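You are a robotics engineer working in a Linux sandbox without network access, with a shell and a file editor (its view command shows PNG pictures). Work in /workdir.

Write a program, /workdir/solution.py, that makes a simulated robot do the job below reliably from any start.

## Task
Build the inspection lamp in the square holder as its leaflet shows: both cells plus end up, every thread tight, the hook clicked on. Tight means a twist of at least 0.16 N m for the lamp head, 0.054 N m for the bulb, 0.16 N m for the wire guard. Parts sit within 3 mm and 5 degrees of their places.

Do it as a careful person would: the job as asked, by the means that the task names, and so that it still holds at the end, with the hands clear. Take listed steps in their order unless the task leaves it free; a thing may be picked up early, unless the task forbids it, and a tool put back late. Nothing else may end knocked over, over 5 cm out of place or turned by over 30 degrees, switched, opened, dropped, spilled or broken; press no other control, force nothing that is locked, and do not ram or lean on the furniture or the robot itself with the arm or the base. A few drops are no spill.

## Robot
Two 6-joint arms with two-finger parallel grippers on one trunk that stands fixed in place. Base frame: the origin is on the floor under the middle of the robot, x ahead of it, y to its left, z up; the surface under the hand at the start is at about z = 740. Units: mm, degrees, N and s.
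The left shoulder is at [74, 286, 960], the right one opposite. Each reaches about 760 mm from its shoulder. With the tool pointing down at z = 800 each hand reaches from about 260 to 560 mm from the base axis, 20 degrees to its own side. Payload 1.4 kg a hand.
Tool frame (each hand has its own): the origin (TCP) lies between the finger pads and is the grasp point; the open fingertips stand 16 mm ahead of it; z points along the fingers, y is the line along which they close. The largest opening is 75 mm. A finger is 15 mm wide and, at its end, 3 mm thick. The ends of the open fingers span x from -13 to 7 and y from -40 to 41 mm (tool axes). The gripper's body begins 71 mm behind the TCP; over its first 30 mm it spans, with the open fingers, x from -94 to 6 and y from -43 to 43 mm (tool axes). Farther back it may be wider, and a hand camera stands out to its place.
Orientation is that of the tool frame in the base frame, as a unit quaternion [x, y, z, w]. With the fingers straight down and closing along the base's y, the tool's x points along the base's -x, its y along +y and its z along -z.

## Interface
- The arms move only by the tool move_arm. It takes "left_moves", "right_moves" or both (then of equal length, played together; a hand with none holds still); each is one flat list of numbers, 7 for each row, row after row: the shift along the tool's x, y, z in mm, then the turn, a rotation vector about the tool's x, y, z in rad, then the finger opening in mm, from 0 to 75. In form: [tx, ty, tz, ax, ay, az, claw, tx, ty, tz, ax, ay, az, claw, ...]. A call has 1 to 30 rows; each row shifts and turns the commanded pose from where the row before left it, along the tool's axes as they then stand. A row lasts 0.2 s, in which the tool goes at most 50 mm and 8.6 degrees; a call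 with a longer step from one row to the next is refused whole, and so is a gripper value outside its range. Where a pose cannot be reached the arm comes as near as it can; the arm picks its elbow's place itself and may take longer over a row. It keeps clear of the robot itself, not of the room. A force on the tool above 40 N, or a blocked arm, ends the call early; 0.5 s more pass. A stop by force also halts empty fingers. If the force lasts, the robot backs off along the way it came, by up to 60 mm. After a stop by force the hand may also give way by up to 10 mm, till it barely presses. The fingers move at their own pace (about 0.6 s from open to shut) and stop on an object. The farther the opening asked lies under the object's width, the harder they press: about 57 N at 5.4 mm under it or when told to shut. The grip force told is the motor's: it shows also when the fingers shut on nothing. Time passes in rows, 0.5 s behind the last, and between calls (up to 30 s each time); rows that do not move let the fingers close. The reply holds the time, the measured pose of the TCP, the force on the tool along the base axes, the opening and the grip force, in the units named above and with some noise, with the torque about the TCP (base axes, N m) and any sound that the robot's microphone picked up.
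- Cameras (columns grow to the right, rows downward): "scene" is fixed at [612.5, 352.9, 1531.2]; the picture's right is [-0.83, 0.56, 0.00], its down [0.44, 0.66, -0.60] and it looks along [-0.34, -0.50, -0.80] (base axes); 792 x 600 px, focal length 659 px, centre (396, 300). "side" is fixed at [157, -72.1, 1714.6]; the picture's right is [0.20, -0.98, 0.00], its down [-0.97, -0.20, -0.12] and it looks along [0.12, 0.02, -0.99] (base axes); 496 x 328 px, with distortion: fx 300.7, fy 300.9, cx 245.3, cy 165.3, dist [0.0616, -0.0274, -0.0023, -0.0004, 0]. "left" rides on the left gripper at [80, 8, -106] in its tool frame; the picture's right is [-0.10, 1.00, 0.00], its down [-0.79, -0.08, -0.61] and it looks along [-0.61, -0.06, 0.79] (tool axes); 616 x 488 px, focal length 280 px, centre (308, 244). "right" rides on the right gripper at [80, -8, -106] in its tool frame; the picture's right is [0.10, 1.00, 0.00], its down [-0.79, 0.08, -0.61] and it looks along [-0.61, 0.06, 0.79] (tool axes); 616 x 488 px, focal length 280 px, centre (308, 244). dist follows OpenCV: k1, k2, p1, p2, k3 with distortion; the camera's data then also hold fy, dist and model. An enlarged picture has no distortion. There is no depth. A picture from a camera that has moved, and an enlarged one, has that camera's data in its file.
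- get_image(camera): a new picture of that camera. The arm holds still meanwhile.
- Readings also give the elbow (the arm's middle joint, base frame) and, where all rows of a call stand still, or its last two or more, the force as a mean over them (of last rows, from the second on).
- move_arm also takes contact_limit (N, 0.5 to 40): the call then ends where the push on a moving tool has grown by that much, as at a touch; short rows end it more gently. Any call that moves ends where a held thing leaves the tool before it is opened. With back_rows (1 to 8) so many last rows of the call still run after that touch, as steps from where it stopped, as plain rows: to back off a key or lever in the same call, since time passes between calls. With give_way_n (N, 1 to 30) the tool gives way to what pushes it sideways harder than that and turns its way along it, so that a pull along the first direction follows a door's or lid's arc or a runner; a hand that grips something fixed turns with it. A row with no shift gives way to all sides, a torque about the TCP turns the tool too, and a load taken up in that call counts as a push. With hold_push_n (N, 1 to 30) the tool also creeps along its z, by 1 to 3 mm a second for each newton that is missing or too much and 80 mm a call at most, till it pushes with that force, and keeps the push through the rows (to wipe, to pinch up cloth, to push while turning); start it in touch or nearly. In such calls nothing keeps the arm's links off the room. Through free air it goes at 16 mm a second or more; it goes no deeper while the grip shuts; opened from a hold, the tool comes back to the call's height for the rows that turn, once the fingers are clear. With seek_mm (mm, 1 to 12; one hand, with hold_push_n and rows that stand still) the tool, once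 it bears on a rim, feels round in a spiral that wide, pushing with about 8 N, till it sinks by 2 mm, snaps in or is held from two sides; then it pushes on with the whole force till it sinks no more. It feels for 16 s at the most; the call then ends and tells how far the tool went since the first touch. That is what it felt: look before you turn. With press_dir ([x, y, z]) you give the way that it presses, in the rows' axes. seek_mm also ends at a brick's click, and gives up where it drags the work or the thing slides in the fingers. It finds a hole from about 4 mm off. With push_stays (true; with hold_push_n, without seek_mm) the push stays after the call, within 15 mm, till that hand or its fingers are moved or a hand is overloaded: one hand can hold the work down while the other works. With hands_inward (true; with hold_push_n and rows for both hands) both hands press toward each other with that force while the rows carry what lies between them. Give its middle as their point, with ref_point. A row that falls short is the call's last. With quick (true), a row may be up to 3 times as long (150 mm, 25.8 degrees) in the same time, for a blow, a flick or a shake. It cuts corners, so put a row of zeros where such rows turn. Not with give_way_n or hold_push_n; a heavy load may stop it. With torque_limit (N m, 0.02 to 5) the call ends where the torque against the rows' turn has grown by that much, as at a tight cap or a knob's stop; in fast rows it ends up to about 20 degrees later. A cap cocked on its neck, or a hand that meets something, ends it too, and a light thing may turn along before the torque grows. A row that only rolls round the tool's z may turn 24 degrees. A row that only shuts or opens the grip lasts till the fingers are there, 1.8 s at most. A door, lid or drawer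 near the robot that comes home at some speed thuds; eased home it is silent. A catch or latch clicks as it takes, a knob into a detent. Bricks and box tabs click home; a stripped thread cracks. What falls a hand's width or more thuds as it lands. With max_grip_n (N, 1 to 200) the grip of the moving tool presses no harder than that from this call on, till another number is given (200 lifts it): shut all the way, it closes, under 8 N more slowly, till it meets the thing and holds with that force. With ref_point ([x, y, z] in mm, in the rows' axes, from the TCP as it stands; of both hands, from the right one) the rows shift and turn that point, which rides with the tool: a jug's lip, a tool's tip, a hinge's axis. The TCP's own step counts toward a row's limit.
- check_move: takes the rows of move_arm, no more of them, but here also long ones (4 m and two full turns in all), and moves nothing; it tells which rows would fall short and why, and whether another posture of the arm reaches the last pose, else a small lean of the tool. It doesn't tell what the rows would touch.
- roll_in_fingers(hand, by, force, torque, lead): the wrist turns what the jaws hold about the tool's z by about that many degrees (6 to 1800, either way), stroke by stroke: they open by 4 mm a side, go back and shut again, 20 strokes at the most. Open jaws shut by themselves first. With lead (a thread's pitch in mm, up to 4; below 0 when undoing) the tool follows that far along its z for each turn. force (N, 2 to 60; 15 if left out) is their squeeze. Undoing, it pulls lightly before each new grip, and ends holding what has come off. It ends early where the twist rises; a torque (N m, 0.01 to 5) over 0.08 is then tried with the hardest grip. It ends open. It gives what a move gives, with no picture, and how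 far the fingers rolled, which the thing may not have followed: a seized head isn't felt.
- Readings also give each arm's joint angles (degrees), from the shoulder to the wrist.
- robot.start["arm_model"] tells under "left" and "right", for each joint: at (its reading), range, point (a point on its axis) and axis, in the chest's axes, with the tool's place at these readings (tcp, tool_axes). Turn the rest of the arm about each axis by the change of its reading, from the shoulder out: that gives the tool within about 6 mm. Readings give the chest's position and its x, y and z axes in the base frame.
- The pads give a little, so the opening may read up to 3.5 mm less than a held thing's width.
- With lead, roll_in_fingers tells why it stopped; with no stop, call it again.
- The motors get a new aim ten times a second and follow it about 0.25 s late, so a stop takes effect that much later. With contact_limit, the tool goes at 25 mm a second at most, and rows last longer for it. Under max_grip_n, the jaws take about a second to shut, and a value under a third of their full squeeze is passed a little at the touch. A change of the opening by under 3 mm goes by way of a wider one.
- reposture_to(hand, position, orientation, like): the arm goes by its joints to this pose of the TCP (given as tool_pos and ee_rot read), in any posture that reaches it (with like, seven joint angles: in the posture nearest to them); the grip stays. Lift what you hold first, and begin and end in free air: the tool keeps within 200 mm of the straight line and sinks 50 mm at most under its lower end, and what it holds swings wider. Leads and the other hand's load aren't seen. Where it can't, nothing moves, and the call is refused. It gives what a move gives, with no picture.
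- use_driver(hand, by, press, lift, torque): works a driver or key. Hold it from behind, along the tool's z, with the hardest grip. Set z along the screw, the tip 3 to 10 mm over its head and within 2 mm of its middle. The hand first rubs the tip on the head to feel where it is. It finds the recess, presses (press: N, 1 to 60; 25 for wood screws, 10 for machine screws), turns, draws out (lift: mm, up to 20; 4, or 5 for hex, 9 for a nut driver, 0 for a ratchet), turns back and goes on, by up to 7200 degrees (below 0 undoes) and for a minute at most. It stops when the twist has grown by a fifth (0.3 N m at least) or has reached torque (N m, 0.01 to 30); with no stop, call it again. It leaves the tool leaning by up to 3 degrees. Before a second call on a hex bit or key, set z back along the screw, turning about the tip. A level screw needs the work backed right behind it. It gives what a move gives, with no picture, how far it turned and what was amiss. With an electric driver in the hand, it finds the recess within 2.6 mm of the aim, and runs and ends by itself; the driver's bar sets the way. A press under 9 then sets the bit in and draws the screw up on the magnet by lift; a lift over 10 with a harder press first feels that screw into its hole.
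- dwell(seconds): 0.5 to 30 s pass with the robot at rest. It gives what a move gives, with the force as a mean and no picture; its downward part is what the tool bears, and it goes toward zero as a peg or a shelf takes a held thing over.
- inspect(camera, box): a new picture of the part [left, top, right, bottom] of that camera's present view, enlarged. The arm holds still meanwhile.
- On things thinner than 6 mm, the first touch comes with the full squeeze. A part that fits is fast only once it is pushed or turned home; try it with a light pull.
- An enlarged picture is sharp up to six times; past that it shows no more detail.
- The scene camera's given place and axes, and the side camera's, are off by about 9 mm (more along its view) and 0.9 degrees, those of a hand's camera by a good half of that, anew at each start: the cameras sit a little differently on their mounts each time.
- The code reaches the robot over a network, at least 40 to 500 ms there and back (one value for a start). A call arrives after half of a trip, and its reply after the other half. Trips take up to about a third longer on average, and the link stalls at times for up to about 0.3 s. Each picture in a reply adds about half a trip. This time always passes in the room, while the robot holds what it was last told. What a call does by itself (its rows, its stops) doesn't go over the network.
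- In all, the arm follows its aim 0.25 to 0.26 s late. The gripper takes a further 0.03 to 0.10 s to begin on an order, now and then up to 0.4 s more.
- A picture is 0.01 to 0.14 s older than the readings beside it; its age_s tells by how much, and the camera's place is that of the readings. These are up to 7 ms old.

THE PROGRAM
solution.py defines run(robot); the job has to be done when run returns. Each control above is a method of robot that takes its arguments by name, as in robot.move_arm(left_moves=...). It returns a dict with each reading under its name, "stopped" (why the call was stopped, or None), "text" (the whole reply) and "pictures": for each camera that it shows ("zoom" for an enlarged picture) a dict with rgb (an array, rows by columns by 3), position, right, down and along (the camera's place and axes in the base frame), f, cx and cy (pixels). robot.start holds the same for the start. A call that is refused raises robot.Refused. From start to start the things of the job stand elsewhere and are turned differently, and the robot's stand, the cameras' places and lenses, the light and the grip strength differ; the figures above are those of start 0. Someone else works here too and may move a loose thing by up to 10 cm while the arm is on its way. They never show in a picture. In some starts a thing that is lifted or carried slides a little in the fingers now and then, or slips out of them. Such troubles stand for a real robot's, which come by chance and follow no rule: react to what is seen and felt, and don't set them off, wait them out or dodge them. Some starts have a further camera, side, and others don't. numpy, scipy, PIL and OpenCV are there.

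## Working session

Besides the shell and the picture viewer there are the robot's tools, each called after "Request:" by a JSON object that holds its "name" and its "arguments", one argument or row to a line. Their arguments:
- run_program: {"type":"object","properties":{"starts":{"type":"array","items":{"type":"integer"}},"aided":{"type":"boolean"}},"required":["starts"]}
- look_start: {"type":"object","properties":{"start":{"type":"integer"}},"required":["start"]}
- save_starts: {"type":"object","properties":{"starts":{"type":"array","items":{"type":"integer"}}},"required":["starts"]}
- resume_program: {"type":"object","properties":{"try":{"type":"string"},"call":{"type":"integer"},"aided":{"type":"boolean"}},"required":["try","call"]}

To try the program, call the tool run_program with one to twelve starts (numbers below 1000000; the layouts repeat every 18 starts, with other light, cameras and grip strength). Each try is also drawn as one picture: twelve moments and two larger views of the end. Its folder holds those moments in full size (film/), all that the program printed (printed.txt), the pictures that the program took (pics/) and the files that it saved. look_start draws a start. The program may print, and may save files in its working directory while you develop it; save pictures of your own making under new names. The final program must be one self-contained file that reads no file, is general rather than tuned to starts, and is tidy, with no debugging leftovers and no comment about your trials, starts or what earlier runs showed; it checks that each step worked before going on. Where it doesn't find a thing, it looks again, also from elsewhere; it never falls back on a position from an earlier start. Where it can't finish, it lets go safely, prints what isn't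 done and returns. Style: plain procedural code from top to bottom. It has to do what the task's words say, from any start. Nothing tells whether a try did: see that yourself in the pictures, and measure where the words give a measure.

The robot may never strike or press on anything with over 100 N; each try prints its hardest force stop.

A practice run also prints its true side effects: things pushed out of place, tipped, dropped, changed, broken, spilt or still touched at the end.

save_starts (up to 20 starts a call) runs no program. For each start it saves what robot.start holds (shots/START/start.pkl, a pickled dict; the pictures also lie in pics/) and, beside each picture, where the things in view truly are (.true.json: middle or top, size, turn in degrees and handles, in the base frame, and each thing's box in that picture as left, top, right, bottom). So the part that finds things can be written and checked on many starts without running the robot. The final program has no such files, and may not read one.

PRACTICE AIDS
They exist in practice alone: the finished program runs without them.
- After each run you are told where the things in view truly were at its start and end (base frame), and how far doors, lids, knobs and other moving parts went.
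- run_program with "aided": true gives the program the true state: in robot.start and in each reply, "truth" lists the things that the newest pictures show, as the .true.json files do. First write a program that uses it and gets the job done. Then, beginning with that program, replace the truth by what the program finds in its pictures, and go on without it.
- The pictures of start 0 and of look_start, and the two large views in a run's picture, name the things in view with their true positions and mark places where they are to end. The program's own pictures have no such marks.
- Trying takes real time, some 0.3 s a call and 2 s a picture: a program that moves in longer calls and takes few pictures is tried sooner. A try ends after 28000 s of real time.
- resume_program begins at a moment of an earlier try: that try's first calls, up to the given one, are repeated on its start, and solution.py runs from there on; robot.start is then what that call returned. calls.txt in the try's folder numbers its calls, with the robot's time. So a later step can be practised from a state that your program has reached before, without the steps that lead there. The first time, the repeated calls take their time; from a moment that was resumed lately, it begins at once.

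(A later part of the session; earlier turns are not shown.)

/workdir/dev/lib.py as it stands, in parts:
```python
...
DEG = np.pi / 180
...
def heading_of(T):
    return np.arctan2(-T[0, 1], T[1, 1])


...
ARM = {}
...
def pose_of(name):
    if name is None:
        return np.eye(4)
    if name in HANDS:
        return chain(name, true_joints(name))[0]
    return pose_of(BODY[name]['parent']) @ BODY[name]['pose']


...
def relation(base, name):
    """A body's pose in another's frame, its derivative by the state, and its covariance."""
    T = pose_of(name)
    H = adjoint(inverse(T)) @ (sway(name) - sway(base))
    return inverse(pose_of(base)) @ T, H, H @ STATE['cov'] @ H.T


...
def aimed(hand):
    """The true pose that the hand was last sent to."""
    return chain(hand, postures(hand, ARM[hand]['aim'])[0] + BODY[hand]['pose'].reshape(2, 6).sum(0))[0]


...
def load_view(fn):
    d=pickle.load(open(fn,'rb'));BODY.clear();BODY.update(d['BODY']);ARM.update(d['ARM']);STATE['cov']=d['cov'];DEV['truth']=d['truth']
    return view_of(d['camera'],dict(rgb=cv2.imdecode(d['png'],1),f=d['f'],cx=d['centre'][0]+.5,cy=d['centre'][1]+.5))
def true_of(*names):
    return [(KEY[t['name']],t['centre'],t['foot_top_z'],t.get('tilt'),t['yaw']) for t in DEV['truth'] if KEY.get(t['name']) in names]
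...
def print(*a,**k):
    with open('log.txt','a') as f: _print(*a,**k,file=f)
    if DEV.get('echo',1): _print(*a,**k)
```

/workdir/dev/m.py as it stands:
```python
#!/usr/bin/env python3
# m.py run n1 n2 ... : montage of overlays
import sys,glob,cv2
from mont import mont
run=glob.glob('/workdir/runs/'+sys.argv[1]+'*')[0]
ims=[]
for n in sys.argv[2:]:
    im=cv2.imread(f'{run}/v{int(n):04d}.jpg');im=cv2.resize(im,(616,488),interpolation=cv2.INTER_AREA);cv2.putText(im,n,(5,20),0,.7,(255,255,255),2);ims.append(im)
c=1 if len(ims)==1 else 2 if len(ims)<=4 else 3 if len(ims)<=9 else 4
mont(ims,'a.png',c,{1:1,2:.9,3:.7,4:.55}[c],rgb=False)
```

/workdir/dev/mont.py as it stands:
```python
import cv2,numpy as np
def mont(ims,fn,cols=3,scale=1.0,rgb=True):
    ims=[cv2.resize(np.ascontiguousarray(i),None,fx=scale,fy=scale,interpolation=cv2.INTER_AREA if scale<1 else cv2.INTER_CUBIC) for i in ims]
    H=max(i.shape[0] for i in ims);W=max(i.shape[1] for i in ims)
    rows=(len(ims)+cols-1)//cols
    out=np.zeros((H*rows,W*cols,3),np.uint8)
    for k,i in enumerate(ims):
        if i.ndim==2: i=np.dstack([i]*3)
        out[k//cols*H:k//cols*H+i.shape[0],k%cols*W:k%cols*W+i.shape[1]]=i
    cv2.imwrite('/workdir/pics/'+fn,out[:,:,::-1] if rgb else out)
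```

View /workdir/pics/a.png

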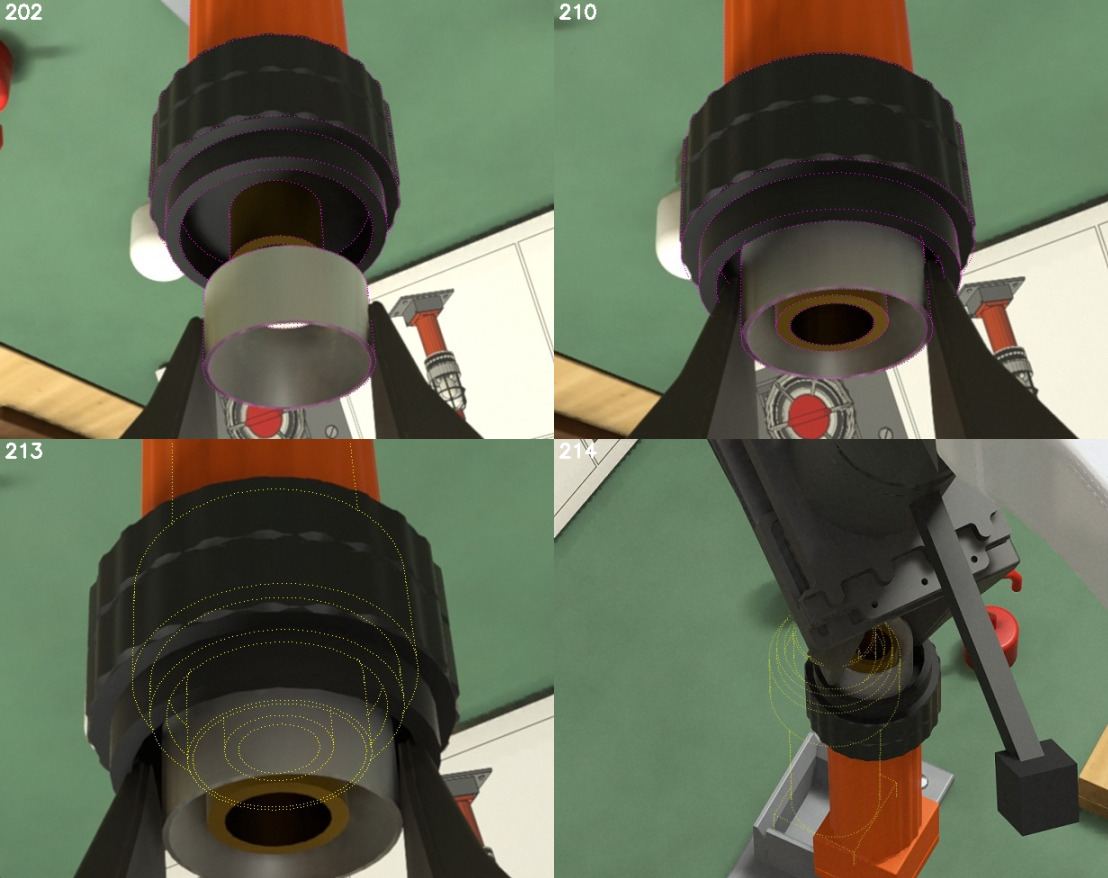

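```bash
cd /workdir/runs; for s in 10 7 4 13 1 2 3 5; do d=017_start$s; echo $s $(stat -c %y $d/s0001.pkl | cut -c12-19) $(stat -c %y $d/log.txt | cut -c12-19) $(stat -c %y $d/film.png | cut -c12-19) pics $(ls $d/s0*.pkl | wc -l); done; du -sh .; df -h /workdir | tail -1; cd ..; f(){ cat runs/017_start$1/log.txt | sed -e 's/ sd \[[^]]*\]//' -e 's/; the commanded pose is now the measured one/ CPM/' | cut -c1-170; }; f 13 | sed -n '/^\[29\] =====/,/^\[46\]/p'; f 3 | sed -n '/===== reflector/,/===== bulb/p'| grep see;  f 7 | sed -n '/===== handle/,/^\[24\]/p'
```

```text
10 08:23:35 08:44:20 00:00:00 pics 120
7 08:23:35 08:50:58 00:00:00 pics 149
4 08:23:36 08:42:57 00:00:00 pics 132
13 08:24:08 08:28:16 00:00:00 pics 30
1 08:23:34 08:53:42 00:00:00 pics 159
2 08:24:08 08:27:22 00:00:00 pics 27
3 08:24:10 08:45:27 00:00:00 pics 131
5 08:24:07 09:02:09 00:00:00 pics 182
3.3G	.
/dev/vda        252G  5.0G   77G   7% /
[29] ===== handle left [  25.    -71.35  -20.57   -0.57 -120.57] t 62.5 [400.     1.   740.25]
[31]    see left handle 0.83 moved [ 2.1 -1.6  0.2 -0.2 -0.7 -0.3]
[33]    see left handle 0.82 moved [ 1.4 -0.   0.1  0.1 -0.3  0.1]
[35]    see left handle 0.81 moved [ 1.1  0.8  0.1  0.1 -0.2  0.1]
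[36] gripped 36.0 22.5
[38]    see left handle 0.79 moved [-0.1  0.1 -0.1  0.  -0.1  0. ]
[40]    see left handle 0.81 moved [ 0.1 -0.  -0.1  0.1  0.1 -0. ]
[40]    see left holder 0.83 moved [ 0.2  3.4 -0.1  0.4 -0.   0.3]
[40] joint left handle [0.81 0.83] at [-3.29 -4.47 47.14] tilt [0.7 0.4] | handle[412.0, 86.0] z787.0 t1 y-1.0
[42]    see left handle 0.67 moved [ 0.2 -0.  -0.2 -0.1 -0.3 -0. ]
[42]    see left holder 0.83 moved [-1.3 -0.5 -0.1  0.   0.1 -0.1]
[42] joint left handle [0.67 0.83] at [-3.47  2.61 29.77] tilt [ 0.5 -0.5] | handle[411.0, 93.0] z769.0 t1 y-4.0
[44]    see left handle 0.68 moved [ 0.1  0.  -0.  -0.  -0.1 -0. ]
[44]    see left holder 0.84 moved [ 0.2  0.5  0.2  0.1 -0.   0.1]
[44] joint left handle [0.68 0.84] at [-1.28  0.51 31.89] tilt [ 0.3 -0.2] | handle[413.0, 91.0] z771.0 t0 y-4.0
[45] jiggle to 18.7 at [ 0.54 -0.05 20.94] tilt [-0.  0.]
[46] jiggle to 1 at [ 3.37 -1.86 19.56] tilt [-1.   0.8]
[172]    see right reflector 0.19 moved [ 0.  0. -0. -0. -0.  0.]
[178]    see right reflector 0.20 moved [ 0.  0.  0. -0.  0.  0.]
[184]    see right reflector 0.69 moved [-4.2 11.   8.2  0.5  0.3  0.4]
[186]    see right reflector 0.36 moved [ 3.7  6.3  5.8  1.2 -0.3  0.1]
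[188]    see right reflector 0.19 moved [ 0.  0.  0. -0. -0. -0.]
[15] ===== handle right [ 25.    38.92  48.21  68.21 -51.79] t 36.9 [417.84 110.45 740.72]
[17]    see right handle 0.35 moved [ 6.6  0.9  6.6 -0.5 -0.7  0.4]
[19]    see right handle 0.33 moved [0. 0. 0. 0. 0. 0.]
[19] TROUBLE the handle is not where it was
[19] LOST handle hand at [416.27 109.3  838.87] part would be [417.88 110.51 739.76] w 61.0
[24] NOW handle[417.0, 110.0] z740.0 t0 y83.0
[24] ===== handle right [ 25.    38.95  48.2   68.2  -51.8 ] t 58.8 [417.  110.  739.6]
[26]    see right handle 0.63 moved [ 0.9  1.7  6.9 -0.2  0.  -0.4]
[28]    see right handle 0.59 moved [ 0.3 -0.2  2.9  0.  -0.2  0.3]
[30]    see right handle 0.60 moved [ 0.2 -0.   1.1 -0.1 -0.   0. ]
[32]    see right handle 0.69 moved [-0.6  0.4  1.3 -0.   0.2 -0. ]
[33] gripped 35.6 23.3
[35]    see right handle 0.69 moved [-0.1 -0.  -0.1  0.3  0.   0.2]
[37]    see right handle 0.71 moved [ 0.2 -0.5 -2.5 -0.3 -0.1  0.1]
[37]    see right holder 0.73 moved [-3.1 -3.5 -3.  -0.4  0.6 -0.4]
[37] joint right handle [0.71 0.73] at [ 2.32  3.04 48.62] tilt [-0.9 -0.4] | handle[365.0, -58.0] z788.0 t1 y91.0
[39]    see right handle 0.68 moved [-0.   0.  -0.1  0.1  0.1  0. ]
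[39]    see right holder 0.66 moved [-1.7 -0.9 -0.8 -0.2  0.3 -0.1]
[39] joint right handle [0.68 0.66] at [-2.57 -2.11 30.79] tilt [0.4 0.5] | handle[362.0, -63.0] z771.0 t0 y91.0
[41]    see right handle 0.70 moved [ 0.  0. -0.  0.  0.  0.]
[41]    see right holder 0.68 moved [-0.3  0.3 -0.   0.   0.1  0.1]
[41] joint right handle [0.7  0.68] at [-2.51 -1.34 32.09] tilt [0.4 0.2] | handle[362.0, -62.0] z772.0 t0 y91.0
[43]    see right handle 0.70 moved [ 0. -0. -0.  0.  0.  0.]
[43]    see right holder 0.71 moved [-0.4 -0.4 -0.3 -0.1  0.1 -0. ]
[43] joint right handle [0.7  0.71] at [ 0.03 -0.07 33.31] tilt [ 0. -0.] | handle[364.0, -61.0] z773.0 t0 y90.0
[44] jiggle to 18.7 at [ 0.8  -0.16 21.03] tilt [-0.1 -0.1]
[45] jiggle to 1 at [ 0.04 -0.74  4.25] tilt [-0.  0.]
[46]    see right handle 0.66 moved [ 0.2 -0.1 -0.  -0.  -0.1 -0. ]
[46]    see right holder 0.64 moved [-1.3 -1.5 -0.8 -0.2  0.3 -0.1]
[46] joint right handle [0.66 0.64] at [1.42 0.94 5.02] tilt [-0.3 -0.3] | handle[365.0, -60.0] z745.0 t1 y91.0
[49]    see right handle 0.73 moved [-1.2 -0.4 -1.8  0.3  0.1 -0.3]
[49]    see right holder 0.68 moved [-0.6 -0.5  0.  -0.   0.1  0. ]
[49] joint right handle [0.73 0.68] at [0.93 0.45 4.94] tilt [ 0.1 -0.1] | handle[365.0, -60.0] z745.0 t0 y91.0
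[50]    see scene handle 0.81 moved [ 0.   0.4  1.   0.1 -0.1  0.5]
[50]    see scene holder 0.62 moved [ 0.  -0.2 -0.3  0.   0.1  0.1]
[50] joint scene handle [0.81 0.62] at [0.48 0.06 5.39] tilt [ 0.1 -0. ] | handle[365.0, -60.0] z745.0 t0 y91.0
[50] CHECKPOINT handle
[50] ===== cell 1 right [ 25.    56.46  38.1   68.1  -51.9 ] t 114.7 [336.03 116.47 737.94]
[52]    see right cell 1 0.82 moved [ 2.   0.7  2.5 -0.1 -0.2  0.1]
[54]    see right cell 1 0.72 moved [ 0.7  0.4  2.7  0.  -0.   0. ]
[56]    see right cell 1 0.65 moved [ 0.   0.6  1.2 -0.  -0.1 -0.1]
[57] gripped 24.9 16.7
[59]    see right cell 1 0.68 moved [ 0.1  0.9  0.2  0.4  0.2 -0. ]
[61]    see right cell 1 0.66 moved [-0.2  0.5  0.1  0.3  0.4  0. ]
[61]    see right handle 0.80 moved [-1.8 -0.2 -2.8  0.1  0.3 -0.1]
[61] joint right cell 1 [0.66 0.8 ] at [  1.71   1.07 131.26] tilt [ 0.1 -0. ] | 
[63]    see right cell 1 0.69 moved [ 0.3 -0.1 -0.  -0.  -0.4  0. ]
[63]    see right handle 0.81 moved [ 0.  -0.5 -0.9 -0.   0.  -0. ]
[63] joint right cell 1 [0.69 0.81] at [ -0.59   2.76 111.58] tilt [-0.  -0.7] | 
[65]    see right cell 1 0.68 moved [ 0.1 -0.  -0.  -0.  -0.2 -0. ]
[65]    see right handle 0.85 moved [ 0.4  0.2 -0.3 -0.  -0.   0.1]
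[65] joint right cell 1 [0.68 0.85] at [ -1.2    0.36 111.75] tilt [ 0.2 -0.6] | 
[66] jiggle to 98.6 at [  0.62  -0.68 100.08] tilt [-0.1  0.3]
[67] jiggle to 77 at [ 0.05 -0.7  78.94] tilt [-0.2  0. ]
[68]    see right cell 1 0.71 moved [ 0.1 -0.1 -0.2  0.2 -0.3  0. ]
[68]    see right handle 0.85 moved [-0.  -1.3 -0.3 -0.1 -0.1 -0.2]
[68] joint right cell 1 [0.71 0.85] at [ 0.37 -0.08 79.44] tilt [-0.1 -0.4] | 
[70] CHECKPOINT cell1
[70] ===== cell 2 left [  45.   -142.39  -49.64  -19.64 -139.64] t 160.4 [206.6   19.76 737.82]
[74]    see left cell 2 0.84 moved [-3.8  1.9 -0.6  0.3  0.4 -0.2]
[76]    see left cell 2 0.79 moved [-1.4 -1.1 -0.2 -0.1  0.2 -0.1]
[78]    see left cell 2 0.74 moved [-0.1  0.2 -0.3  0.1  0.1  0. ]
[79] gripped 24.9 17.4
[81]    see left cell 2 0.70 moved [-0.1  0.1  0.   0.4  0.1  0. ]
[83]    see left cell 2 0.66 moved [-0.1 -0.2 -0.4  0.1 -1.  -0. ]
[83]    see left handle 0.86 moved [-1.4 -5.1  2.9 -0.4  0.4  0.5]
[83] joint left cell 2 [0.66 0.86] at [  6.31   8.57 119.39] tilt [-1.9 -1.9] | 
[85]    see left cell 2 0.65 moved [-0. -0.  0.  0.  0. -0.]
[85]    see left handle 0.86 moved [-0.2 -2.9  1.5 -0.3  0.2  0.3]
[85] joint left cell 2 [0.65 0.86] at [  2.38   4.04 108.58] tilt [-0.6 -0.9] | 
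[87]    see left cell 2 0.63 moved [ 0.   0.1 -0.   0.  -0.  -0. ]
[87]    see left handle 0.86 moved [-0.7  0.4  0.  -0.   0.  -0.1]
[87] joint left cell 2 [0.63 0.86] at [  1.31   0.52 111.33] tilt [-0.3 -0.2] | 
[88] jiggle to 98.6 at [ -0.37  -1.46 102.83] tilt [0.2 0.2]
[89] jiggle to 77 at [-0.45 -1.33 80.47] tilt [ 0.3 -0.1]
[90]    see left cell 2 0.67 moved [-0.3  0.7  0.   0.6  0.2 -0. ]
[90]    see left handle 0.85 moved [ 0.2 -1.4  0.7  0.1 -0.   0.1]
[90] joint left cell 2 [0.67 0.85] at [-1.31  0.15 79.79] tilt [ 0.8 -0.4] | 
[92] CHECKPOINT cell2
[92] ===== head left [  25.    -12.39  -49.63   10.37 -109.63] t 217.1 [541.45 194.27 736.97]
[94]    see left head 0.83 moved [ 3.9  5.  -3.9  0.6 -0.2  0.6]
[96]    see left head 0.85 moved [ 0.3  1.9 -2.2  0.3 -0.1  0.1]
[98]    see left head 0.82 moved [-0.2  0.5 -0.5  0.1 -0.   0. ]
[100]    see left head 0.82 moved [-0.2 -0.  -0.5 -0.   0.  -0. ]
[101] gripped 51.2 20.8
[103]    see left head 0.78 moved [-0.1  0.   0.1 -0.  -0.  -0. ]
[105]    see left head 0.79 moved [ 0.  -0.1 -0.1  0.1  0.1 -0. ]
[105]    see left handle 0.84 moved [-1.9  0.7  2.9 -0.2  0.3 -0.5]
[105] joint left head [0.79 0.84] at [  4.81  -0.22 123.04] tilt [-0.8 -0.3] | head[366.0, -56.0] z867.0 t1 y11.0
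[107]    see left head 0.73 moved [ 0. -0.  0. -0. -0.  0.]
[107]    see left handle 0.81 moved [-0.9  0.4  0.6  0.   0.2  0. ]
[107] joint left head [0.73 0.81] at [  2.22   0.36 112.27] tilt [-0.6 -0.1] | head[365.0, -59.0] z857.0 t1 y10.0
[109]    see left head 0.76 moved [ 0.  -0.1  0.  -0.   0.   0. ]
[109]    see left handle 0.82 moved [ 0.2 -0.5  0.2 -0.   0.1  0.1]
[109] joint left head [0.76 0.82] at [ -0.2    1.33 112.05] tilt [-0.1 -0.2] | head[364.0, -61.0] z857.0 t0 y10.0
[110] jiggle to 101 at [ -0.18  -0.05 106.44] tilt [0.2 0.1]
[111]    see left head 0.76 moved [-0.   0.  -0.   0.2  0.1  0. ]
[111]    see left handle 0.94 moved [-0.4 -0.   0.4 -0.  -0.  -0.5]
[111] joint left head [0.76 0.94] at [  0.43   0.28 106.11] tilt [0.1 0.1] | head[365.0, -60.0] z851.0 t0 y10.0
[113] STROKE first Mz 0.1 head -109 F [-3.0, 2.3, -0.6] w 51.5 7.6 
[115]    see left head 0.84 moved [-0.2 -0.2  0.3 -0.2 -0.3 -0. ]
[115]    see left handle 0.72 moved [-0.1 -0.1  0.2 -0.   0.1  0.2]
[115]    see left holder 0.76 moved [-0.5  0.8 -0.1  0.1  0.1 -0.1]
[115]    after at [  0.01   0.03 105.94] tilt [0. 0.] head[365.0, -60.0] z851.0 t0 y-49.0
[118] STROKE (0, 8) Mz 0.08 head -109 F [-6.0, 3.8, -0.3] w 51.5 9.8 
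[120]    see left head 0.87 moved [-0.3  0.1  0.  -0.1 -0.1  0. ]
[120]    see left handle 0.76 moved [-0.1  0.   0.8 -0.   0.  -0.8]
[120]    see left holder 0.75 moved [-0.1  0.7 -0.4  0.   0.1  0.1]
[120]    after at [  0.03  -0.03 104.84] tilt [0. 0.] head[365.0, -60.0] z850.0 t0 y-168.0
[123] STROKE (1, 8) Mz 0.07 head -109 F [-0.6, -1.2, 0.5] w 51.5 7.0 
[125]    see left head 0.86 moved [-0.2 -0.2 -0.1  0.  -0.1 -0. ]
[125]    see left handle 0.76 moved [-0.   0.1  0.6  0.  -0.  -0.5]
[125]    see left holder 0.74 moved [ 0.   0.4 -0.6  0.   0.1  0. ]
[125]    after at [  0.03  -0.04 103.99] tilt [-0.  0.] head[365.0, -60.0] z849.0 t0 y73.0
[128] STROKE (2, 8) Mz 0.04 head -109 F [-5.5, 4.0, -0.1] w 51.5 8.3 
[130]    see left head 0.87 moved [ 0.1 -0.6  0.2  0.  -0.1 -0.1]
[130]    see left handle 0.76 moved [ 0.   0.   0.4 -0.  -0.  -0. ]
[130]    see left holder 0.72 moved [ 0.   0.3 -0.5 -0.   0.1 -0. ]
[130]    after at [  0.02  -0.04 103.38] tilt [-0.  0.] head[365.0, -60.0] z849.0 t0 y-46.0
[133] STROKE (3, 8) Mz 0.09 head -109 F [-5.3, 4.0, 0.6] w 51.5 7.1 
[135]    see left head 0.87 moved [ 0.1 -0.4  0.3  0.  -0.1 -0.1]
[135]    see left handle 0.74 moved [ 0.1  0.   0.3 -0.  -0.   0.1]
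[135]    see left holder 0.74 moved [ 0.1  0.4 -0.4  0.   0.   0.1]
[135]    after at [  0.    -0.04 102.77] tilt [0. 0.] head[365.0, -60.0] z848.0 t0 y-165.0
[138] STROKE (4, 8) Mz 0.06 head -109 F [-3.2, 2.3, 0.1] w 51.2 6.9 
[140]    see left head 0.88 moved [ 0.  -0.3 -0.1 -0.  -0.1 -0.1]
[140]    see left handle 0.74 moved [ 0.  -0.   0.6 -0.   0.   0.2]
[140]    see left holder 0.72 moved [ 0.   0.4 -0.6  0.   0.1  0.1]
[140]    after at [  0.03  -0.04 101.93] tilt [0. 0.] head[365.0, -60.0] z847.0 t0 y77.0
[143] STROKE (5, 8) Mz 0.04 head -109 F [-4.9, 3.1, -0.4] w 51.5 7.0 
[145]    see left head 0.86 moved [ 0.1 -0.2  0.1  0.1 -0.1 -0. ]
[145]    see left handle 0.76 moved [-0.  -0.1  0.6 -0.1  0.   0.1]
[145]    see left holder 0.72 moved [-0.1  0.4 -0.6  0.   0.1  0.1]
[145]    after at [  0.04  -0.03 101.19] tilt [-0. -0.] head[365.0, -60.0] z847.0 t0 y-43.0
[148] STROKE (6, 8) Mz 0.09 head -109 F [-2.6, 1.1, -0.1] w 51.0 7.1 
[150]    see left head 0.87 moved [ 0.2 -0.5  0.1 -0.1 -0.1 -0.1]
[150]    see left handle 0.77 moved [ 0.1 -0.1  0.1 -0.  -0.   0.3]
[150]    see left holder 0.75 moved [ 0.   0.3 -0.4 -0.   0.1 -0. ]
[150]    after at [  0.    -0.01 100.78] tilt [ 0. -0.] head[365.0, -60.0] z846.0 t0 y-162.0
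[153] STROKE (7, 8) Mz 0.07 head -109 F [-4.8, 3.7, 0.2] w 51.0 6.8 
[155]    see left head 0.86 moved [ 0.2 -0.5  0.1  0.1 -0.  -0.1]
[155]    see left handle 0.74 moved [ 0.1 -0.1  0.6 -0.1 -0.  -0.2]
[155]    see left holder 0.73 moved [ 0.   0.5 -0.5  0.   0.1  0.1]
[155]    after at [  0.03  -0.01 100.02] tilt [-0. -0.] head[365.0, -60.0] z845.0 t0 y79.0
[158]   text: stopped in row 10 (left hand): the torque grew by the amount asked CPM
[158] STROKE (8, 8) Mz -0.19 head -43 F [-0.9, 0.8, 0.1] w 51.2 6.9 STOP
[160]    see left head 0.84 moved [ 0.7 -1.5  1.3  0.  -0.2 -0.2]
[160]    see left handle 0.72 moved [ 0.2  0.1  0.1  0.  -0.1  3.3]
[160]    see left holder 0.83 moved [-0.4  0.1 -0.5  0.   0.   0.3]
[160]    after at [ 0.02  0.01 99.86] tilt [0. 0.] head[365.0, -60.0] z845.0 t0 y27.0
[163]   text: stopped in row 4 (left hand): the torque grew by the amount asked CPM
[163] STROKE (9, 8) Mz -0.13 head 4 F [-2.0, 1.9, -1.4] w 51.2 7.7 STOP
[165]    see left head 0.86 moved [-0.2 -0.6  0.9  0.   0.1 -0.1]
[165]    see left handle 0.83 moved [-0.   0.   0.8  0.  -0.  -0.1]
[165]    see left holder 0.80 moved [-0.8  0.  -0.9  0.   0.1  0. ]
[165]    after at [ 0.04  0.08 99.24] tilt [-0.  0.] head[365.0, -60.0] z845.0 t0 y18.0
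[168] STROKE (10, 8) Mz 0.14 head -110 F [-2.8, -0.9, 2.5] w 43.1 8.1 
[170]    see left head 0.84 moved [ 0.3  0.9  0.3  0.1 -0.1  0.1]
[170]    see left handle 0.72 moved [ 0.1  0.  -0.2  0.  -0.  -2. ]
[170]    see left holder 0.72 moved [ 0.3  0.5 -0.7 -0.   0.1 -0. ]
[170]    after at [ 0.03 -0.04 99.33] tilt [0. 0.] head[365.0, -60.0] z845.0 t0 y11.0
[174] STROKE (11, 8) Mz 0.25 head -56 F [-2.3, 1.4, 1.3] w 51.5 8.9 
[176] STROKE open Mz 0.08 head -56 F [-0.2, -0.5, 0.1] w 74.5 0.0 
[177]    see left head 0.82 moved [ 0.8 -0.3  1.  -0.1 -0.1 -0. ]
[177]    see left handle 0.72 moved [ 0.1 -0.   0.3 -0.  -0.1 -0.4]
[177]    see left holder 0.78 moved [-0.2  0.3 -0.7  0.1  0.   0.1]
[177]    after at [ 0.05  0.02 99.48] tilt [ 0. -0.] head[365.0, -60.0] z845.0 t0 y9.0
[181] STROKE (12, 14) Mz 0.31 head -55 F [-1.0, -0.9, 0.4] w 51.5 11.3 
[183] STROKE open Mz 0.02 head -57 F [0.1, 0.0, -0.3] w 74.5 0.0 
[184]    see left head 0.82 moved [ 0.7 -0.2  0.3 -0.2 -0.2 -0. ]
[184]    see left handle 0.70 moved [ 0.1 -0.   0.3 -0.  -0.   0.3]
[184]    see left holder 0.79 moved [-0.2  0.5 -0.7  0.1  0.   0. ]
[184]    after at [ 0.05  0.02 99.46] tilt [ 0.1 -0. ] head[365.0, -60.0] z845.0 t0 y9.0
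[188] STROKE (13, 22) Mz 0.61 head -53 F [-0.6, -0.6, -0.6] w 51.0 18.5 
[190] STROKE open Mz 0.06 head -57 F [0.4, -1.0, 0.1] w 75.0 0.1 
[191]    see left head 0.83 moved [ 0.6 -0.3  0.5 -0.1 -0.1 -0. ]
[191]    see left handle 0.77 moved [ 0.1  0.1  0.   0.  -0.  -0.2]
[191]    see left holder 0.78 moved [-0.1  0.1 -0.6  0.1 -0.  -0. ]
[191]    after at [ 0.03  0.01 99.83] tilt [ 0. -0.] head[365.0, -60.0] z845.0 t0 y9.0
[195] STROKE (14, 35) Mz 0.6 head -53 F [-0.7, -0.1, -0.2] w 51.2 33.0 
[197] STROKE open Mz 0.07 head -56 F [-0.5, -0.1, 0.0] w 75.0 0.0 
[198]    see left head 0.82 moved [ 0.3 -0.   0.1 -0.1 -0.  -0. ]
[198]    see left handle 0.74 moved [ 0.1  0.1  0.4  0.  -0.  -0.1]
[198]    see left holder 0.78 moved [-0.   0.3 -0.6  0.1 -0.   0. ]
< truncated lines 217-380 >
....0, -60.0] z922.0 t1 y24.0
[338]    see left globe 0.75 moved [ 0.   0.1 -0.  -0.  -0.1  0. ]
[338]    see left head 0.74 moved [ 1.2  0.8  0.2  0.1 -0.2  0.1]
[338]    see left handle 0.97 moved [-0.  0. -0.  0.  0.  0.]
[338] joint left globe [0.75 0.74 0.97] at [-0.62 -1.24 42.35] tilt [ 0.1 -0. ] | globe[364.0, -61.0] z886.0 t1 y23.0
[339] jiggle to 27.700000000000003 at [ 5.17 -1.22 38.37] tilt [-1.7 -0.1]
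[340]    see left globe 0.76 moved [-0.5  1.2 -0.2  1.7  0.8  0. ]
[340]    see left head 0.73 moved [ 1.8 -1.3 -0.5 -0.1  0.  -0.1]
[340]    see left handle 0.98 moved [-0.1  0.  -0.   0.   0.   0.2]
[340] joint left globe [0.76 0.73 0.98] at [ 2.52 -0.34 38.71] tilt [0.2 0.2] | globe[367.0, -63.0] z883.0 t0 y24.0
[343]    see left globe 0.74 moved [-0.1  0.2  0.2  0.2  0.  -0. ]
[343]    see left head 0.72 moved [ 1.6 -0.   0.4 -0.  -0.2 -0. ]
[343]    see left handle 0.98 moved [-0.  0. -0.  0.  0.  0.]
[343] joint left globe [0.74 0.72 0.98] at [-2.1  -0.05 41.64] tilt [ 0.5 -0.1] | globe[364.0, -60.0] z886.0 t0 y24.0
[345]    see left globe 0.70 moved [-0.   0.1  0.   0.   0.  -0. ]
[345]    see left head 0.73 moved [ 0.5 -0.   0.   0.  -0.1 -0. ]
[345]    see left handle 0.98 moved [-0.  0.  0.  0.  0.  0.]
[345] joint left globe [0.7  0.73 0.98] at [-0.27 -0.01 42.05] tilt [ 0.2 -0. ] | globe[366.0, -61.0] z886.0 t1 y24.0
[346] jiggle to 27.700000000000003 at [ 6.21  0.54 38.44] tilt [-1.7 -0.1]
[347]    see left globe 0.62 moved [-0.5  1.   0.2  2.   0.9 -0. ]
[347]    see left head 0.74 moved [ 1.4  0.3 -0.2  0.   0.1  0. ]
[347]    see left handle 0.98 moved [-0.  0. -0.  0.  0.  0.]
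[347] joint left globe [0.62 0.74 0.98] at [ 3.95  0.02 38.72] tilt [0.3 0.2] | globe[369.0, -64.0] z882.0 t1 y25.0
[350]    see left globe 0.58 moved [-0.1  0.3 -0.   0.3  0.1 -0. ]
[350]    see left head 0.72 moved [ 1.5  0.6  0.5  0.1 -0.2  0. ]
[350]    see left handle 0.97 moved [-0.  0. -0.  0.  0.  0.]
[350] joint left globe [0.58 0.72 0.97] at [-1.55  0.35 41.28] tilt [0.5 0.1] | globe[365.0, -60.0] z885.0 t1 y25.0
[352]    see left globe 0.64 moved [ 0.   0.   0.1  0.1  0.  -0. ]
[352]    see left head 0.73 moved [ 0.2 -0.8  0.1 -0.1 -0.  -0.1]
[352]    see left handle 0.97 moved [ 0.  0.  0.  0. -0. -0.]
[352] joint left globe [0.64 0.73 0.97] at [-0.1  0.5 42.3] tilt [ 0.3 -0.1] | globe[366.0, -61.0] z886.0 t0 y25.0
[353] jiggle to 27.700000000000003 at [ 6.8  -0.09 38.83] tilt [-1.7 -0.1]
[354]    see left globe 0.63 moved [-0.6  1.3  0.1  1.6  0.7 -0. ]
[354]    see left head 0.75 moved [ 1.6  0.3 -0.2 -0.   0.5  0. ]
[354]    see left handle 0.96 moved [-0. -0. -0.  0.  0.  0.]
[354] joint left globe [0.63 0.75 0.96] at [ 3.7  -0.59 39.02] tilt [-0.4  0. ] | globe[368.0, -65.0] z883.0 t0 y25.0
[357]    see left globe 0.71 moved [-0.1  0.5 -0.2  0.3  0.1  0. ]
[357]    see left head 0.75 moved [ 1.3  0.4  0.5  0.  -0.1  0. ]
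[357]    see left handle 0.97 moved [-0.  0. -0.  0.  0.  0.]
[357] joint left globe [0.71 0.75 0.97] at [-2.67 -0.36 41.72] tilt [0.5 0.1] | globe[364.0, -59.0] z886.0 t0 y25.0
[359]    see left globe 0.70 moved [-0.   0.1 -0.   0.   0.   0. ]
[359]    see left head 0.75 moved [ 0.3  0.4 -0.   0.   0.   0. ]
[359]    see left handle 0.98 moved [-0. -0. -0.  0.  0.  0.]
[359] joint left globe [0.7  0.75 0.98] at [ 0.32  0.59 43.77] tilt [-0.1 -0. ] | globe[367.0, -61.0] z888.0 t0 y25.0
[360] jiggle to 27.700000000000003 at [ 5.24 -0.03 39.15] tilt [-1.8  0.1]
[361]    see left globe 0.71 moved [-0.2  0.5 -0.6  0.6  0.3  0. ]
[361]    see left head 0.76 moved [ 1.5 -0.4  0.2 -0.1  0.1 -0. ]
[361]    see left handle 0.98 moved [-0. -0. -0. -0.  0. -0.]
[361] joint left globe [0.71 0.76 0.98] at [ 3.61  0.29 38.31] tilt [-1.1  0.1] | globe[368.0, -64.0] z883.0 t0 y26.0
[364]    see left globe 0.69 moved [ 0.  -0.   0.1  0.3  0.1  0. ]
[364]    see left head 0.72 moved [ 1.6 -0.1  0.7  0.1 -0.1 -0. ]
[364]    see left handle 0.97 moved [-0. -0. -0.  0.  0.  0.]
[364] joint left globe [0.69 0.72 0.97] at [-0.91  0.6  40.74] tilt [ 0.4 -0.1] | globe[366.0, -60.0] z885.0 t1 y26.0
[365] jiggle to 27.700000000000003 at [ 5.38 -1.32 38.26] tilt [-1.7 -0. ]
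[366]    see left globe 0.71 moved [-0.1  0.4 -0.3  0.6  0.2  0. ]
[366]    see left head 0.75 moved [ 1.3 -1.1 -0.2 -0.   0.3 -0.1]
[366]    see left handle 0.95 moved [-0. -0. -0. -0.  0. -0.]
[366] joint left globe [0.71 0.75 0.95] at [ 3.83 -0.36 38.16] tilt [-1.3 -0. ] | globe[368.0, -64.0] z883.0 t0 y26.0
[369]    see left globe 0.72 moved [ 0.  -0.   0.   0.2  0.   0. ]
[369]    see left head 0.74 moved [ 1.2  0.6  0.5 -0.  -0.1  0.1]
[369]    see left handle 1.00 moved [ 0. -0.  0. -0. -0. -0.]
[369] joint left globe [0.72 0.74 1.  ] at [-1.33 -0.75 41.28] tilt [ 0.1 -0. ] | globe[365.0, -61.0] z886.0 t1 y26.0
[371]    see left globe 0.70 moved [ 0.  -0.1  0.1  0.2  0.  -0. ]
[371]    see left head 0.74 moved [ 0.3  0.8  0.2  0.1 -0.   0.1]
[371]    see left handle 0.95 moved [-0. -0. -0. -0. -0. -0.]
[371] joint left globe [0.7  0.74 0.95] at [-0.92 -0.66 42.67] tilt [0.4 0. ] | globe[365.0, -61.0] z887.0 t1 y26.0
[372] jiggle to 27.700000000000003 at [ 5.26 -0.27 37.77] tilt [-1.5  0.1]
[373]    see left globe 0.70 moved [-0.2  0.6 -0.1  0.9  0.3  0. ]
[373]    see left head 0.76 moved [ 0.9 -0.5 -0.3 -0.1  0.2 -0.1]
[373]    see left handle 0.95 moved [-0. -0. -0. -0.  0. -0.]
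[373] joint left globe [0.7  0.76 0.95] at [ 4.04  0.39 37.98] tilt [-0.7 -0. ] | globe[368.0, -64.0] z883.0 t0 y26.0
[374] TROUBLE the globe does not go in
[375] jiggle to 16.7 at [ 1.53 -0.42 22.03] tilt [-0.4  0. ]
[378]    see left globe 0.77 moved [-0.6 -0.6  2.6 -0.1 -0.  -0.1]
[378]    see left head 0.74 moved [-0.1  0.4 -0.7 -0.   0.2  0.1]
[378]    see left handle 0.96 moved [-0. -0. -0.  0.  0.  0.]
[378] joint left globe [0.77 0.74 0.96] at [-0.07 -0.45 22.79] tilt [ 0. -0.] | globe[365.0, -61.0] z867.0 t0 y26.0
[379]    see scene globe 0.73 moved [ 0.7 -0.7  0.1  0.2  0.2  0.1]
[379]    see scene head 0.76 moved [-0.2 -0.6 -0.  -0.  -0.1  0.1]
[379]    see scene handle 0.97 moved [-0.1 -0.1  0.  -0.   0.   0.7]
[379] joint scene globe [0.73 0.76 0.97] at [ 0.69 -0.43 22.3 ] tilt [ 0.3 -0. ] | globe[365.0, -61.0] z867.0 t0 y26.0
[379] CHECKPOINT globe
[379] ===== guard left [  35.    -48.94  -49.61   10.39 -109.61] t 849.8 [ 372.12 -218.2   737.4 ]
[381]    see left guard 0.79 moved [-1.5 -0.3 -0.7 -0.4  0.1 -0. ]
[383]    see left guard 0.80 moved [-0.6 -1.3 -0.1 -0.2  0.1 -0.1]
[385]    see left guard 0.79 moved [ 0.  -1.9 -0.5  0.   0.1 -0.2]
[386] gripped 54.3 15.9
[388]    see left guard 0.78 moved [-0.4  0.5  0.9  0.1 -0.2  0. ]
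[390]    see left guard 0.74 moved [ 0.1  0.   0.1 -0.1 -0.  -0. ]
[390]    see left head 0.73 moved [ 0.9  2.2  0.2  0.2 -0.1  0.3]
[390]    see left handle 0.00 moved [-0. -0.  0.  0.  0.  0.]
[390] joint left guard [0.74 0.73 0.  ] at [ -3.69  -3.62 104.26] tilt [1.4 0.1] | guard[360.0, -60.0] z949.0 t1 y-76.0
[392]    see left guard 0.73 moved [-0.1 -0.1  0.  -0.   0.  -0. ]
[392]    see left head 0.76 moved [ 0.8  0.   0.   0.  -0.1  0. ]
[392]    see left handle 0.00 moved [ 0.  0.  0. -0.  0. -0.]
[392] joint left guard [0.73 0.76 0.  ] at [-2.93  0.28 92.41] tilt [ 0.8 -0. ] | guard[364.0, -58.0] z937.0 t0 y-76.0
[394]    see left guard 0.72 moved [-0.1 -0.1 -0.1  0.  -0.1  0. ]
[394]    see left head 0.78 moved [ 0.2 -0.5  0.6  0.1 -0.1 -0.1]
[394]    see left handle 0.85 moved [-0.1 -0.1 -0.1 -0.  -0.  -0. ]
[394] joint left guard [0.72 0.78 0.85] at [-0.79  1.39 33.43] tilt [ 0.2 -0.2] | guard[366.0, -58.0] z879.0 t0 y-75.0
[396]    see left guard 0.73 moved [ 0.   0.1  0.   0.1 -0.  -0. ]
[396]    see left head 0.83 moved [-0.   0.3 -0.   0.  -0.   0. ]
[396]    see left handle 0.00 moved [ 0. -0.  0. -0. -0. -0.]
[396] joint left guard [0.73 0.83 0.  ] at [-0.57  0.47 31.51] tilt [0.1 0.1] | guard[365.0, -59.0] z877.0 t0 y-75.0
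[397] jiggle to 21 at [ 1.13  0.38 27.47] tilt [-0.2  0.1]
[398]    see left guard 0.73 moved [-0.2 -0.1 -0.1 -0.3  0.8 -0. ]
[398]    see left head 0.80 moved [ 0.6  0.3  0.6 -0.2 -0.2 -0. ]
[398]    see left handle 0.82 moved [-0.1 -0.1 -0.1 -0.  -0.  -0. ]
[398] joint left guard [0.73 0.8  0.82] at [ 1.01 -0.14 27.  ] tilt [ 0.9 -0.1] | guard[366.0, -61.0] z873.0 t0 y-76.0
[400] STROKE first Mz 0.05 head -109 F [-4.0, 1.5, 0.8] w 54.6 7.7 
[402]    see left guard 0.62 moved [-1.4  0.1  0.5 -0.4 -0.2 -5. ]
[402]    see left head 0.81 moved [-0.   0.1 -0.9  0.  -0.  -0. ]
[402]    see left handle 0.92 moved [-0.1 -0.  -0.  -0.   0.  -0. ]
[402]    after at [-0.01 -0.02 27.32] tilt [0.2 0.1] guard[365.0, -60.0] z873.0 t0 y-135.0
[405] STROKE (0, 8) Mz -0.01 head -109 F [-4.8, 4.2, 0.0] w 53.8 5.2 
[407]    see left guard 0.65 moved [-0.7  0.1 -0.5 -0.2  0.1 12. ]
[407]    see left head 0.77 moved [ 0.   0.   0.1 -0.  -0.  -0. ]
[407]    see left handle 0.94 moved [-0.1  0.  -0.   0.   0.  -0. ]
[407]    after at [-0.03 -0.02 26.75] tilt [ 0.1 -0. ] guard[365.0, -60.0] z872.0 t0 y105.0
[410] STROKE (1, 8) Mz 0.03 head -109 F [-4.9, 3.6, -0.8] w 53.8 5.9 
[412]    see left guard 0.77 moved [-0.2  0.1 -0.5 -0.2  0.1 -2.3]
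[412]    see left head 0.78 moved [ 0.  -0.   0.1 -0.  -0.  -0. ]
[412]    see left handle 0.96 moved [-0.1 -0.  -0.  -0.   0.  -0. ]
[412]    after at [-0.01 -0.   26.16] tilt [ 0.1 -0. ] guard[365.0, -60.0] z872.0 t0 y-11.0
[415] STROKE (2, 8) Mz 0.05 head -109 F [-5.7, 2.7, 0.0] w 54.6 7.2 
[417]    see left guard 0.78 moved [ 0.2  0.2 -0.  -0.2  0.1  2.1]
[417]    see left head 0.77 moved [ 0.1 -0.   0.2 -0.  -0.  -0. ]
[417]    see left handle 0.96 moved [-0.1 -0.  -0.  -0.   0.  -0. ]
[417]    after at [-0.03 -0.01 25.54] tilt [0.1 0. ] guard[365.0, -60.0] z871.0 t0 y-129.0
[420] STROKE (3, 8) Mz 0.1 head -109 F [-5.8, 3.0, 0.2] w 54.6 5.0 
[422]    see left guard 0.77 moved [-0.2 -0.1 -0.1 -0.1  0.  -0.1]
[422]    see left head 0.77 moved [ 0.1 -0.   0.3 -0.  -0.   0. ]
[422]    see left handle 0.97 moved [-0.1 -0.  -0.  -0.   0.  -0. ]
[422]    after at [-0.03 -0.01 24.8 ] tilt [ 0. -0.] guard[365.0, -60.0] z870.0 t0 y111.0
[425] STROKE (4, 8) Mz 0.1 head -109 F [-3.4, 1.5, -1.0] w 53.8 7.0 
[427]    see left guard 0.74 moved [ 0.   0.1 -0.1 -0.1  0.1  1. ]
[427]    see left head 0.73 moved [ 0.1  0.  -0.  -0.1 -0.  -0. ]
[427]    see left handle 0.96 moved [-0.1 -0.  -0.  -0.   0.  -0. ]
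[427]    after at [-0.06 -0.03 24.34] tilt [ 0.1 -0. ] guard[365.0, -60.0] z870.0 t0 y-8.0
[430] STROKE (5, 8) Mz 0.07 head -109 F [-5.9, 3.4, 0.1] w 54.6 6.6 
[432]    see left guard 0.76 moved [-0.2 -0.1 -0.3 -0.1  0.1  1.1]
[432]    see left head 0.77 moved [ 0.1 -0.1  0.2 -0.  -0.  -0. ]
[432]    see left handle 0.97 moved [-0.1 -0.  -0.  -0.   0.  -0. ]
[432]    after at [-0.04 -0.01 23.67] tilt [ 0.1 -0. ] guard[365.0, -60.0] z869.0 t0 y-127.0
[435] STROKE (6, 8) Mz 0.05 head -109 F [-2.8, 1.1, 0.2] w 54.6 7.2 
[437]    see left guard 0.77 moved [-0.2 -0.1 -0.3 -0.2  0.1  0.5]
[437]    see left head 0.78 moved [-0.   0.2  0.9  0.   0.   0.1]
[437]    see left handle 0.86 moved [-0.1 -0.  -0.  -0.   0.  -0. ]
[437]    after at [-0.05 -0.05 22.38] tilt [ 0. -0.] guard[365.0, -60.0] z868.0 t0 y114.0
[440] STROKE (7, 8) Mz 0.08 head -109 F [-4.7, 2.3, 0.5] w 53.8 7.1 
[442]    see left guard 0.73 moved [ 0.2 -0.  -0.3 -0.2  0.  -0.3]
[442]    see left head 0.77 moved [ 0.1 -0.1 -0.5 -0.  -0.1 -0. ]
[442]    see left handle 0.97 moved [-0.1 -0.  -0.  -0.   0.  -0. ]
[442]    after at [-0.06 -0.01 22.37] tilt [0.1 0. ] guard[365.0, -60.0] z868.0 t0 y-7.0
[445]   text: stopped in row 10 (left hand): the torque grew by the amount asked CPM
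[445] STROKE (8, 8) Mz -0.07 head -49 F [0.1, 0.0, 0.4] w 53.8 5.7 STOP
[447]    see left guard 0.47 moved [ 1.2  1.2  1.3 -0.4 -0.5 20.3]
[447]    see left head 0.64 moved [ 0.1 -0.2 -0.2  0.  -0.  -0. ]
[447]    see left handle 0.75 moved [ 0.2 -0.3 -0.  -0.1 -0.1  0. ]
[447]    after at [ 0.    0.2  22.35] tilt [0.1 0.3] guard[365.0, -60.0] z867.0 t0 y-60.0
[450] STROKE (9, 8) Mz 0.11 head -109 F [0.1, -3.6, -0.9] w 52.1 4.1 
[452]    see left guard 0.56 moved [ -1.   -0.1  -0.4   0.    0.2 -45.3]
[452]    see left head 0.73 moved [ 0.1 -0.1 -0.3 -0.  -0.1 -0.1]
[452]    see left handle 0.98 moved [-0.1 -0.  -0.  -0.   0.  -0. ]
[452]    after at [-0.04  0.   22.08] tilt [ 0. -0.] guard[365.0, -60.0] z867.0 t0 y-75.0
[455] STROKE (10, 8) Mz 0.09 head -109 F [-3.8, 2.0, 1.2] w 54.0 4.2 
[457]    see left guard 0.66 moved [-0.1 -0.7  0.5 -0.1 -0.2  9. ]
[457]    see left head 0.68 moved [ 0.1 -0.1 -0.1 -0.  -0.1 -0.1]
[457]    see left handle 0.92 moved [-0.1 -0.1 -0.  -0.   0.  -0. ]
[457]    after at [-0.03  0.01 21.84] tilt [0.1 0. ] guard[365.0, -60.0] z867.0 t0 y-76.0
[461] STROKE (11, 8) Mz 0.18 head -56 F [-2.2, 1.0, 0.4] w 54.6 9.6 
[463] STROKE open Mz 0.04 head -56 F [-1.2, 0.5, 0.1] w 74.5 0.0 
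[464]    see left guard 0.64 moved [ 0.3  0.2  0.8 -0.2  0.1 12.2]
[464]    see left head 0.70 moved [ 0.2 -0.   0.   0.  -0.1  0. ]
[464]    see left handle 0.96 moved [-0.  -0.1 -0.  -0.  -0.  -0. ]
[464]    after at [-0.02  0.01 22.1 ] tilt [0.1 0. ] guard[365.0, -60.0] z867.0 t0 y-77.0
[468] STROKE (12, 14) Mz 0.3 head -55 F [-1.7, -0.5, -0.2] w 54.6 11.7 
[470] STROKE open Mz 0.05 head -57 F [-0.8, 1.3, 0.3] w 75.0 0.0 
[471]    see left guard 0.74 moved [ 0.1 -0.   0.  -0.2  0.1 -6. ]
[471]    see left head 0.67 moved [ 0.1  0.   0.3 -0.  -0.1  0. ]
[471]    see left handle 0.97 moved [-0. -0. -0. -0. -0. -0.]
[471]    after at [-0.01 -0.02 21.99] tilt [ 0.1 -0. ] guard[365.0, -60.0] z867.0 t0 y-76.0
[473]    see left guard 0.76 moved [-0.4 -0.3  1.   0.  -0.   0.1]
[473]    see left head 0.67 moved [ 0.1  0.   0.   0.  -0.1  0. ]
[473]    see left handle 0.97 moved [ 0. -0. -0. -0. -0. -0.]
[473] joint left guard [0.76 0.67 0.97] at [-0.04 -0.04 21.99] tilt [ 0.1 -0. ] | guard[365.0, -60.0] z867.0 t0 y-76.0
[474]    see scene guard 0.78 moved [ 0.1  0.4  0.1  0.   0.  -0. ]
[474]    see scene head 0.72 moved [-0.  -0.1 -0.  -0.   0.  -0. ]
[474]    see scene handle 0.99 moved [ 0.  0. -0.  0. -0.  0.]
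[474] joint scene guard [0.78 0.72 0.99] at [ 0.07 -0.04 21.93] tilt [0.1 0. ] | guard[365.0, -60.0] z867.0 t0 y-76.0
[474] CHECKPOINT guard
[474] ===== hook left [  40.   -154.02  -49.56  -19.56 -139.56] t 1076.0 [ 204.19 -203.48  737.98]
[474] TROUBLE no clear way for the left hand
[474] lan['hand'];pick(name,plan)
                      ~~~~^^^^^^^^^^^
  File "solution.py", line 863, in pick
    travel(hand, backed(grip_pose(name, place_of(name), heading, tilt), 60), opening_for(name))
    ~~~~~~^^^^^^^^^^^^^^^^^^^^^^^^^^^^^^^^^^^^^^^^^^^^^^^^^^^^^^^^^^^^^^^^^^^^^^^^^^^^^^^^^^^^^
  File "solution.py", line 776, in travel
    play(hand, [*route(hand, goal, width, skip), goal], opening)
                 ~~~~~^^^^^^^^^^^^^^^^^^^^^^^^^
  File "solution.py", line 687, in route
    raise Trouble(f'no clear way for the {hand} hand')
<run_path>.Trouble: no clear way for the left hand
```

```bash
cd /workdir/dev; cat > t13.py <<'E'
from lib import *
import sys
for n in (31,35,38,40,42,44,47):
    v=load_view(f'/workdir/runs/017_start13/s{n:04d}.pkl')
    y=lambda k:round(np.degrees(np.arctan2(pose_of(k)[1,0],pose_of(k)[0,0])),1)
    print(n,'handle',y('handle'),'holder',y('holder'),'sd',np.sqrt(relation('holder','handle')[2][5,5])/DEG,true_of('handle')[0][4], 'aimed head',heading_of(aimed('left'))/DEG,heading_of(pose_of('left'))/DEG)
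print(ARM['left']['range']/DEG, ARM['right']['range']/DEG)
E
python3 t13.py; grep "joint left handle" ../runs/017_start13/log.txt | sed -n '4,9p' | cut -c1-170; python3 m.py 017_start13 44 47
```

```text
31 handle -48.0 holder -0.1 sd 2.0034190826403386 -48.0 aimed head -71.34846883537125 -70.81883681880228
35 handle -48.0 holder -0.1 sd 0.26858355634111736 -48.0 aimed head -71.27861540170399 -71.24463741893094
38 handle -48.0 holder -0.1 sd 3.0142010723699215 -48.0 aimed head -71.32147962295171 -71.40019847085291
40 handle -0.8 holder -0.1 sd 0.347567030628577 -1.0 aimed head -23.48447406274943 -24.27980369300283
42 handle -0.2 holder -0.1 sd 0.20396649337093584 -4.0 aimed head -23.543311674882478 -23.61161249690055
44 handle 0.1 holder -0.0 sd 0.14394052049840836 -4.0 aimed head -23.304206004964325 -23.25770262810001
47 handle 0.7 holder -0.0 sd 0.21729191614282567 -3.0 aimed head -23.374340188839742 -22.654770489582948
[[-148.  173.]
 [ -88.  118.]
 [   2.  175.]
 [ -88.   88.]
 [   2.  178.]
 [-118.  118.]] [[-148.  173.]
 [ -88.  118.]
 [   2.  175.]
 [ -88.   88.]
 [   2.  178.]
 [-118.  118.]]
[47] joint left handle [0.56 0.86] at [ 3.77 -2.2  21.48] tilt [-0.6  0.7] sd [0.2  0.12 0.21] | handle[416.0, 90.0] z760.0 t1 y-3.0
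[50] joint left handle [0.56 0.82] at [-0.39  0.62 31.6 ] tilt [ 0.1 -0.1] sd [0.17 0.11 0.22] | handle[413.0, 92.0] z770.0 t2 y-4.0
[53] joint left handle [0.38 0.82] at [10.55 -6.28 22.01] tilt [-0.3  0.5] sd [0.24 0.13 0.2 ] | handle[419.0, 88.0] z759.0 t6 y-5.0
[56] joint left handle [0.35 0.72] at [-0.42  0.25 32.97] tilt [0.2 0.1] sd [0.2  0.12 0.22] | handle[409.0, 94.0] z770.0 t6 y-6.0
[58] joint left handle [0.39 0.77] at [ 5.64 -4.89 28.54] tilt [-0.5  1.4] sd [0.23 0.13 0.21] | handle[414.0, 91.0] z766.0 t6 y-7.0
[61] joint left handle [0.38 0.7 ] at [ 0.36  1.38 32.27] tilt [-0.1 -0.1] sd [0.21 0.12 0.22] | handle[409.0, 96.0] z769.0 t7 y-7.0
```

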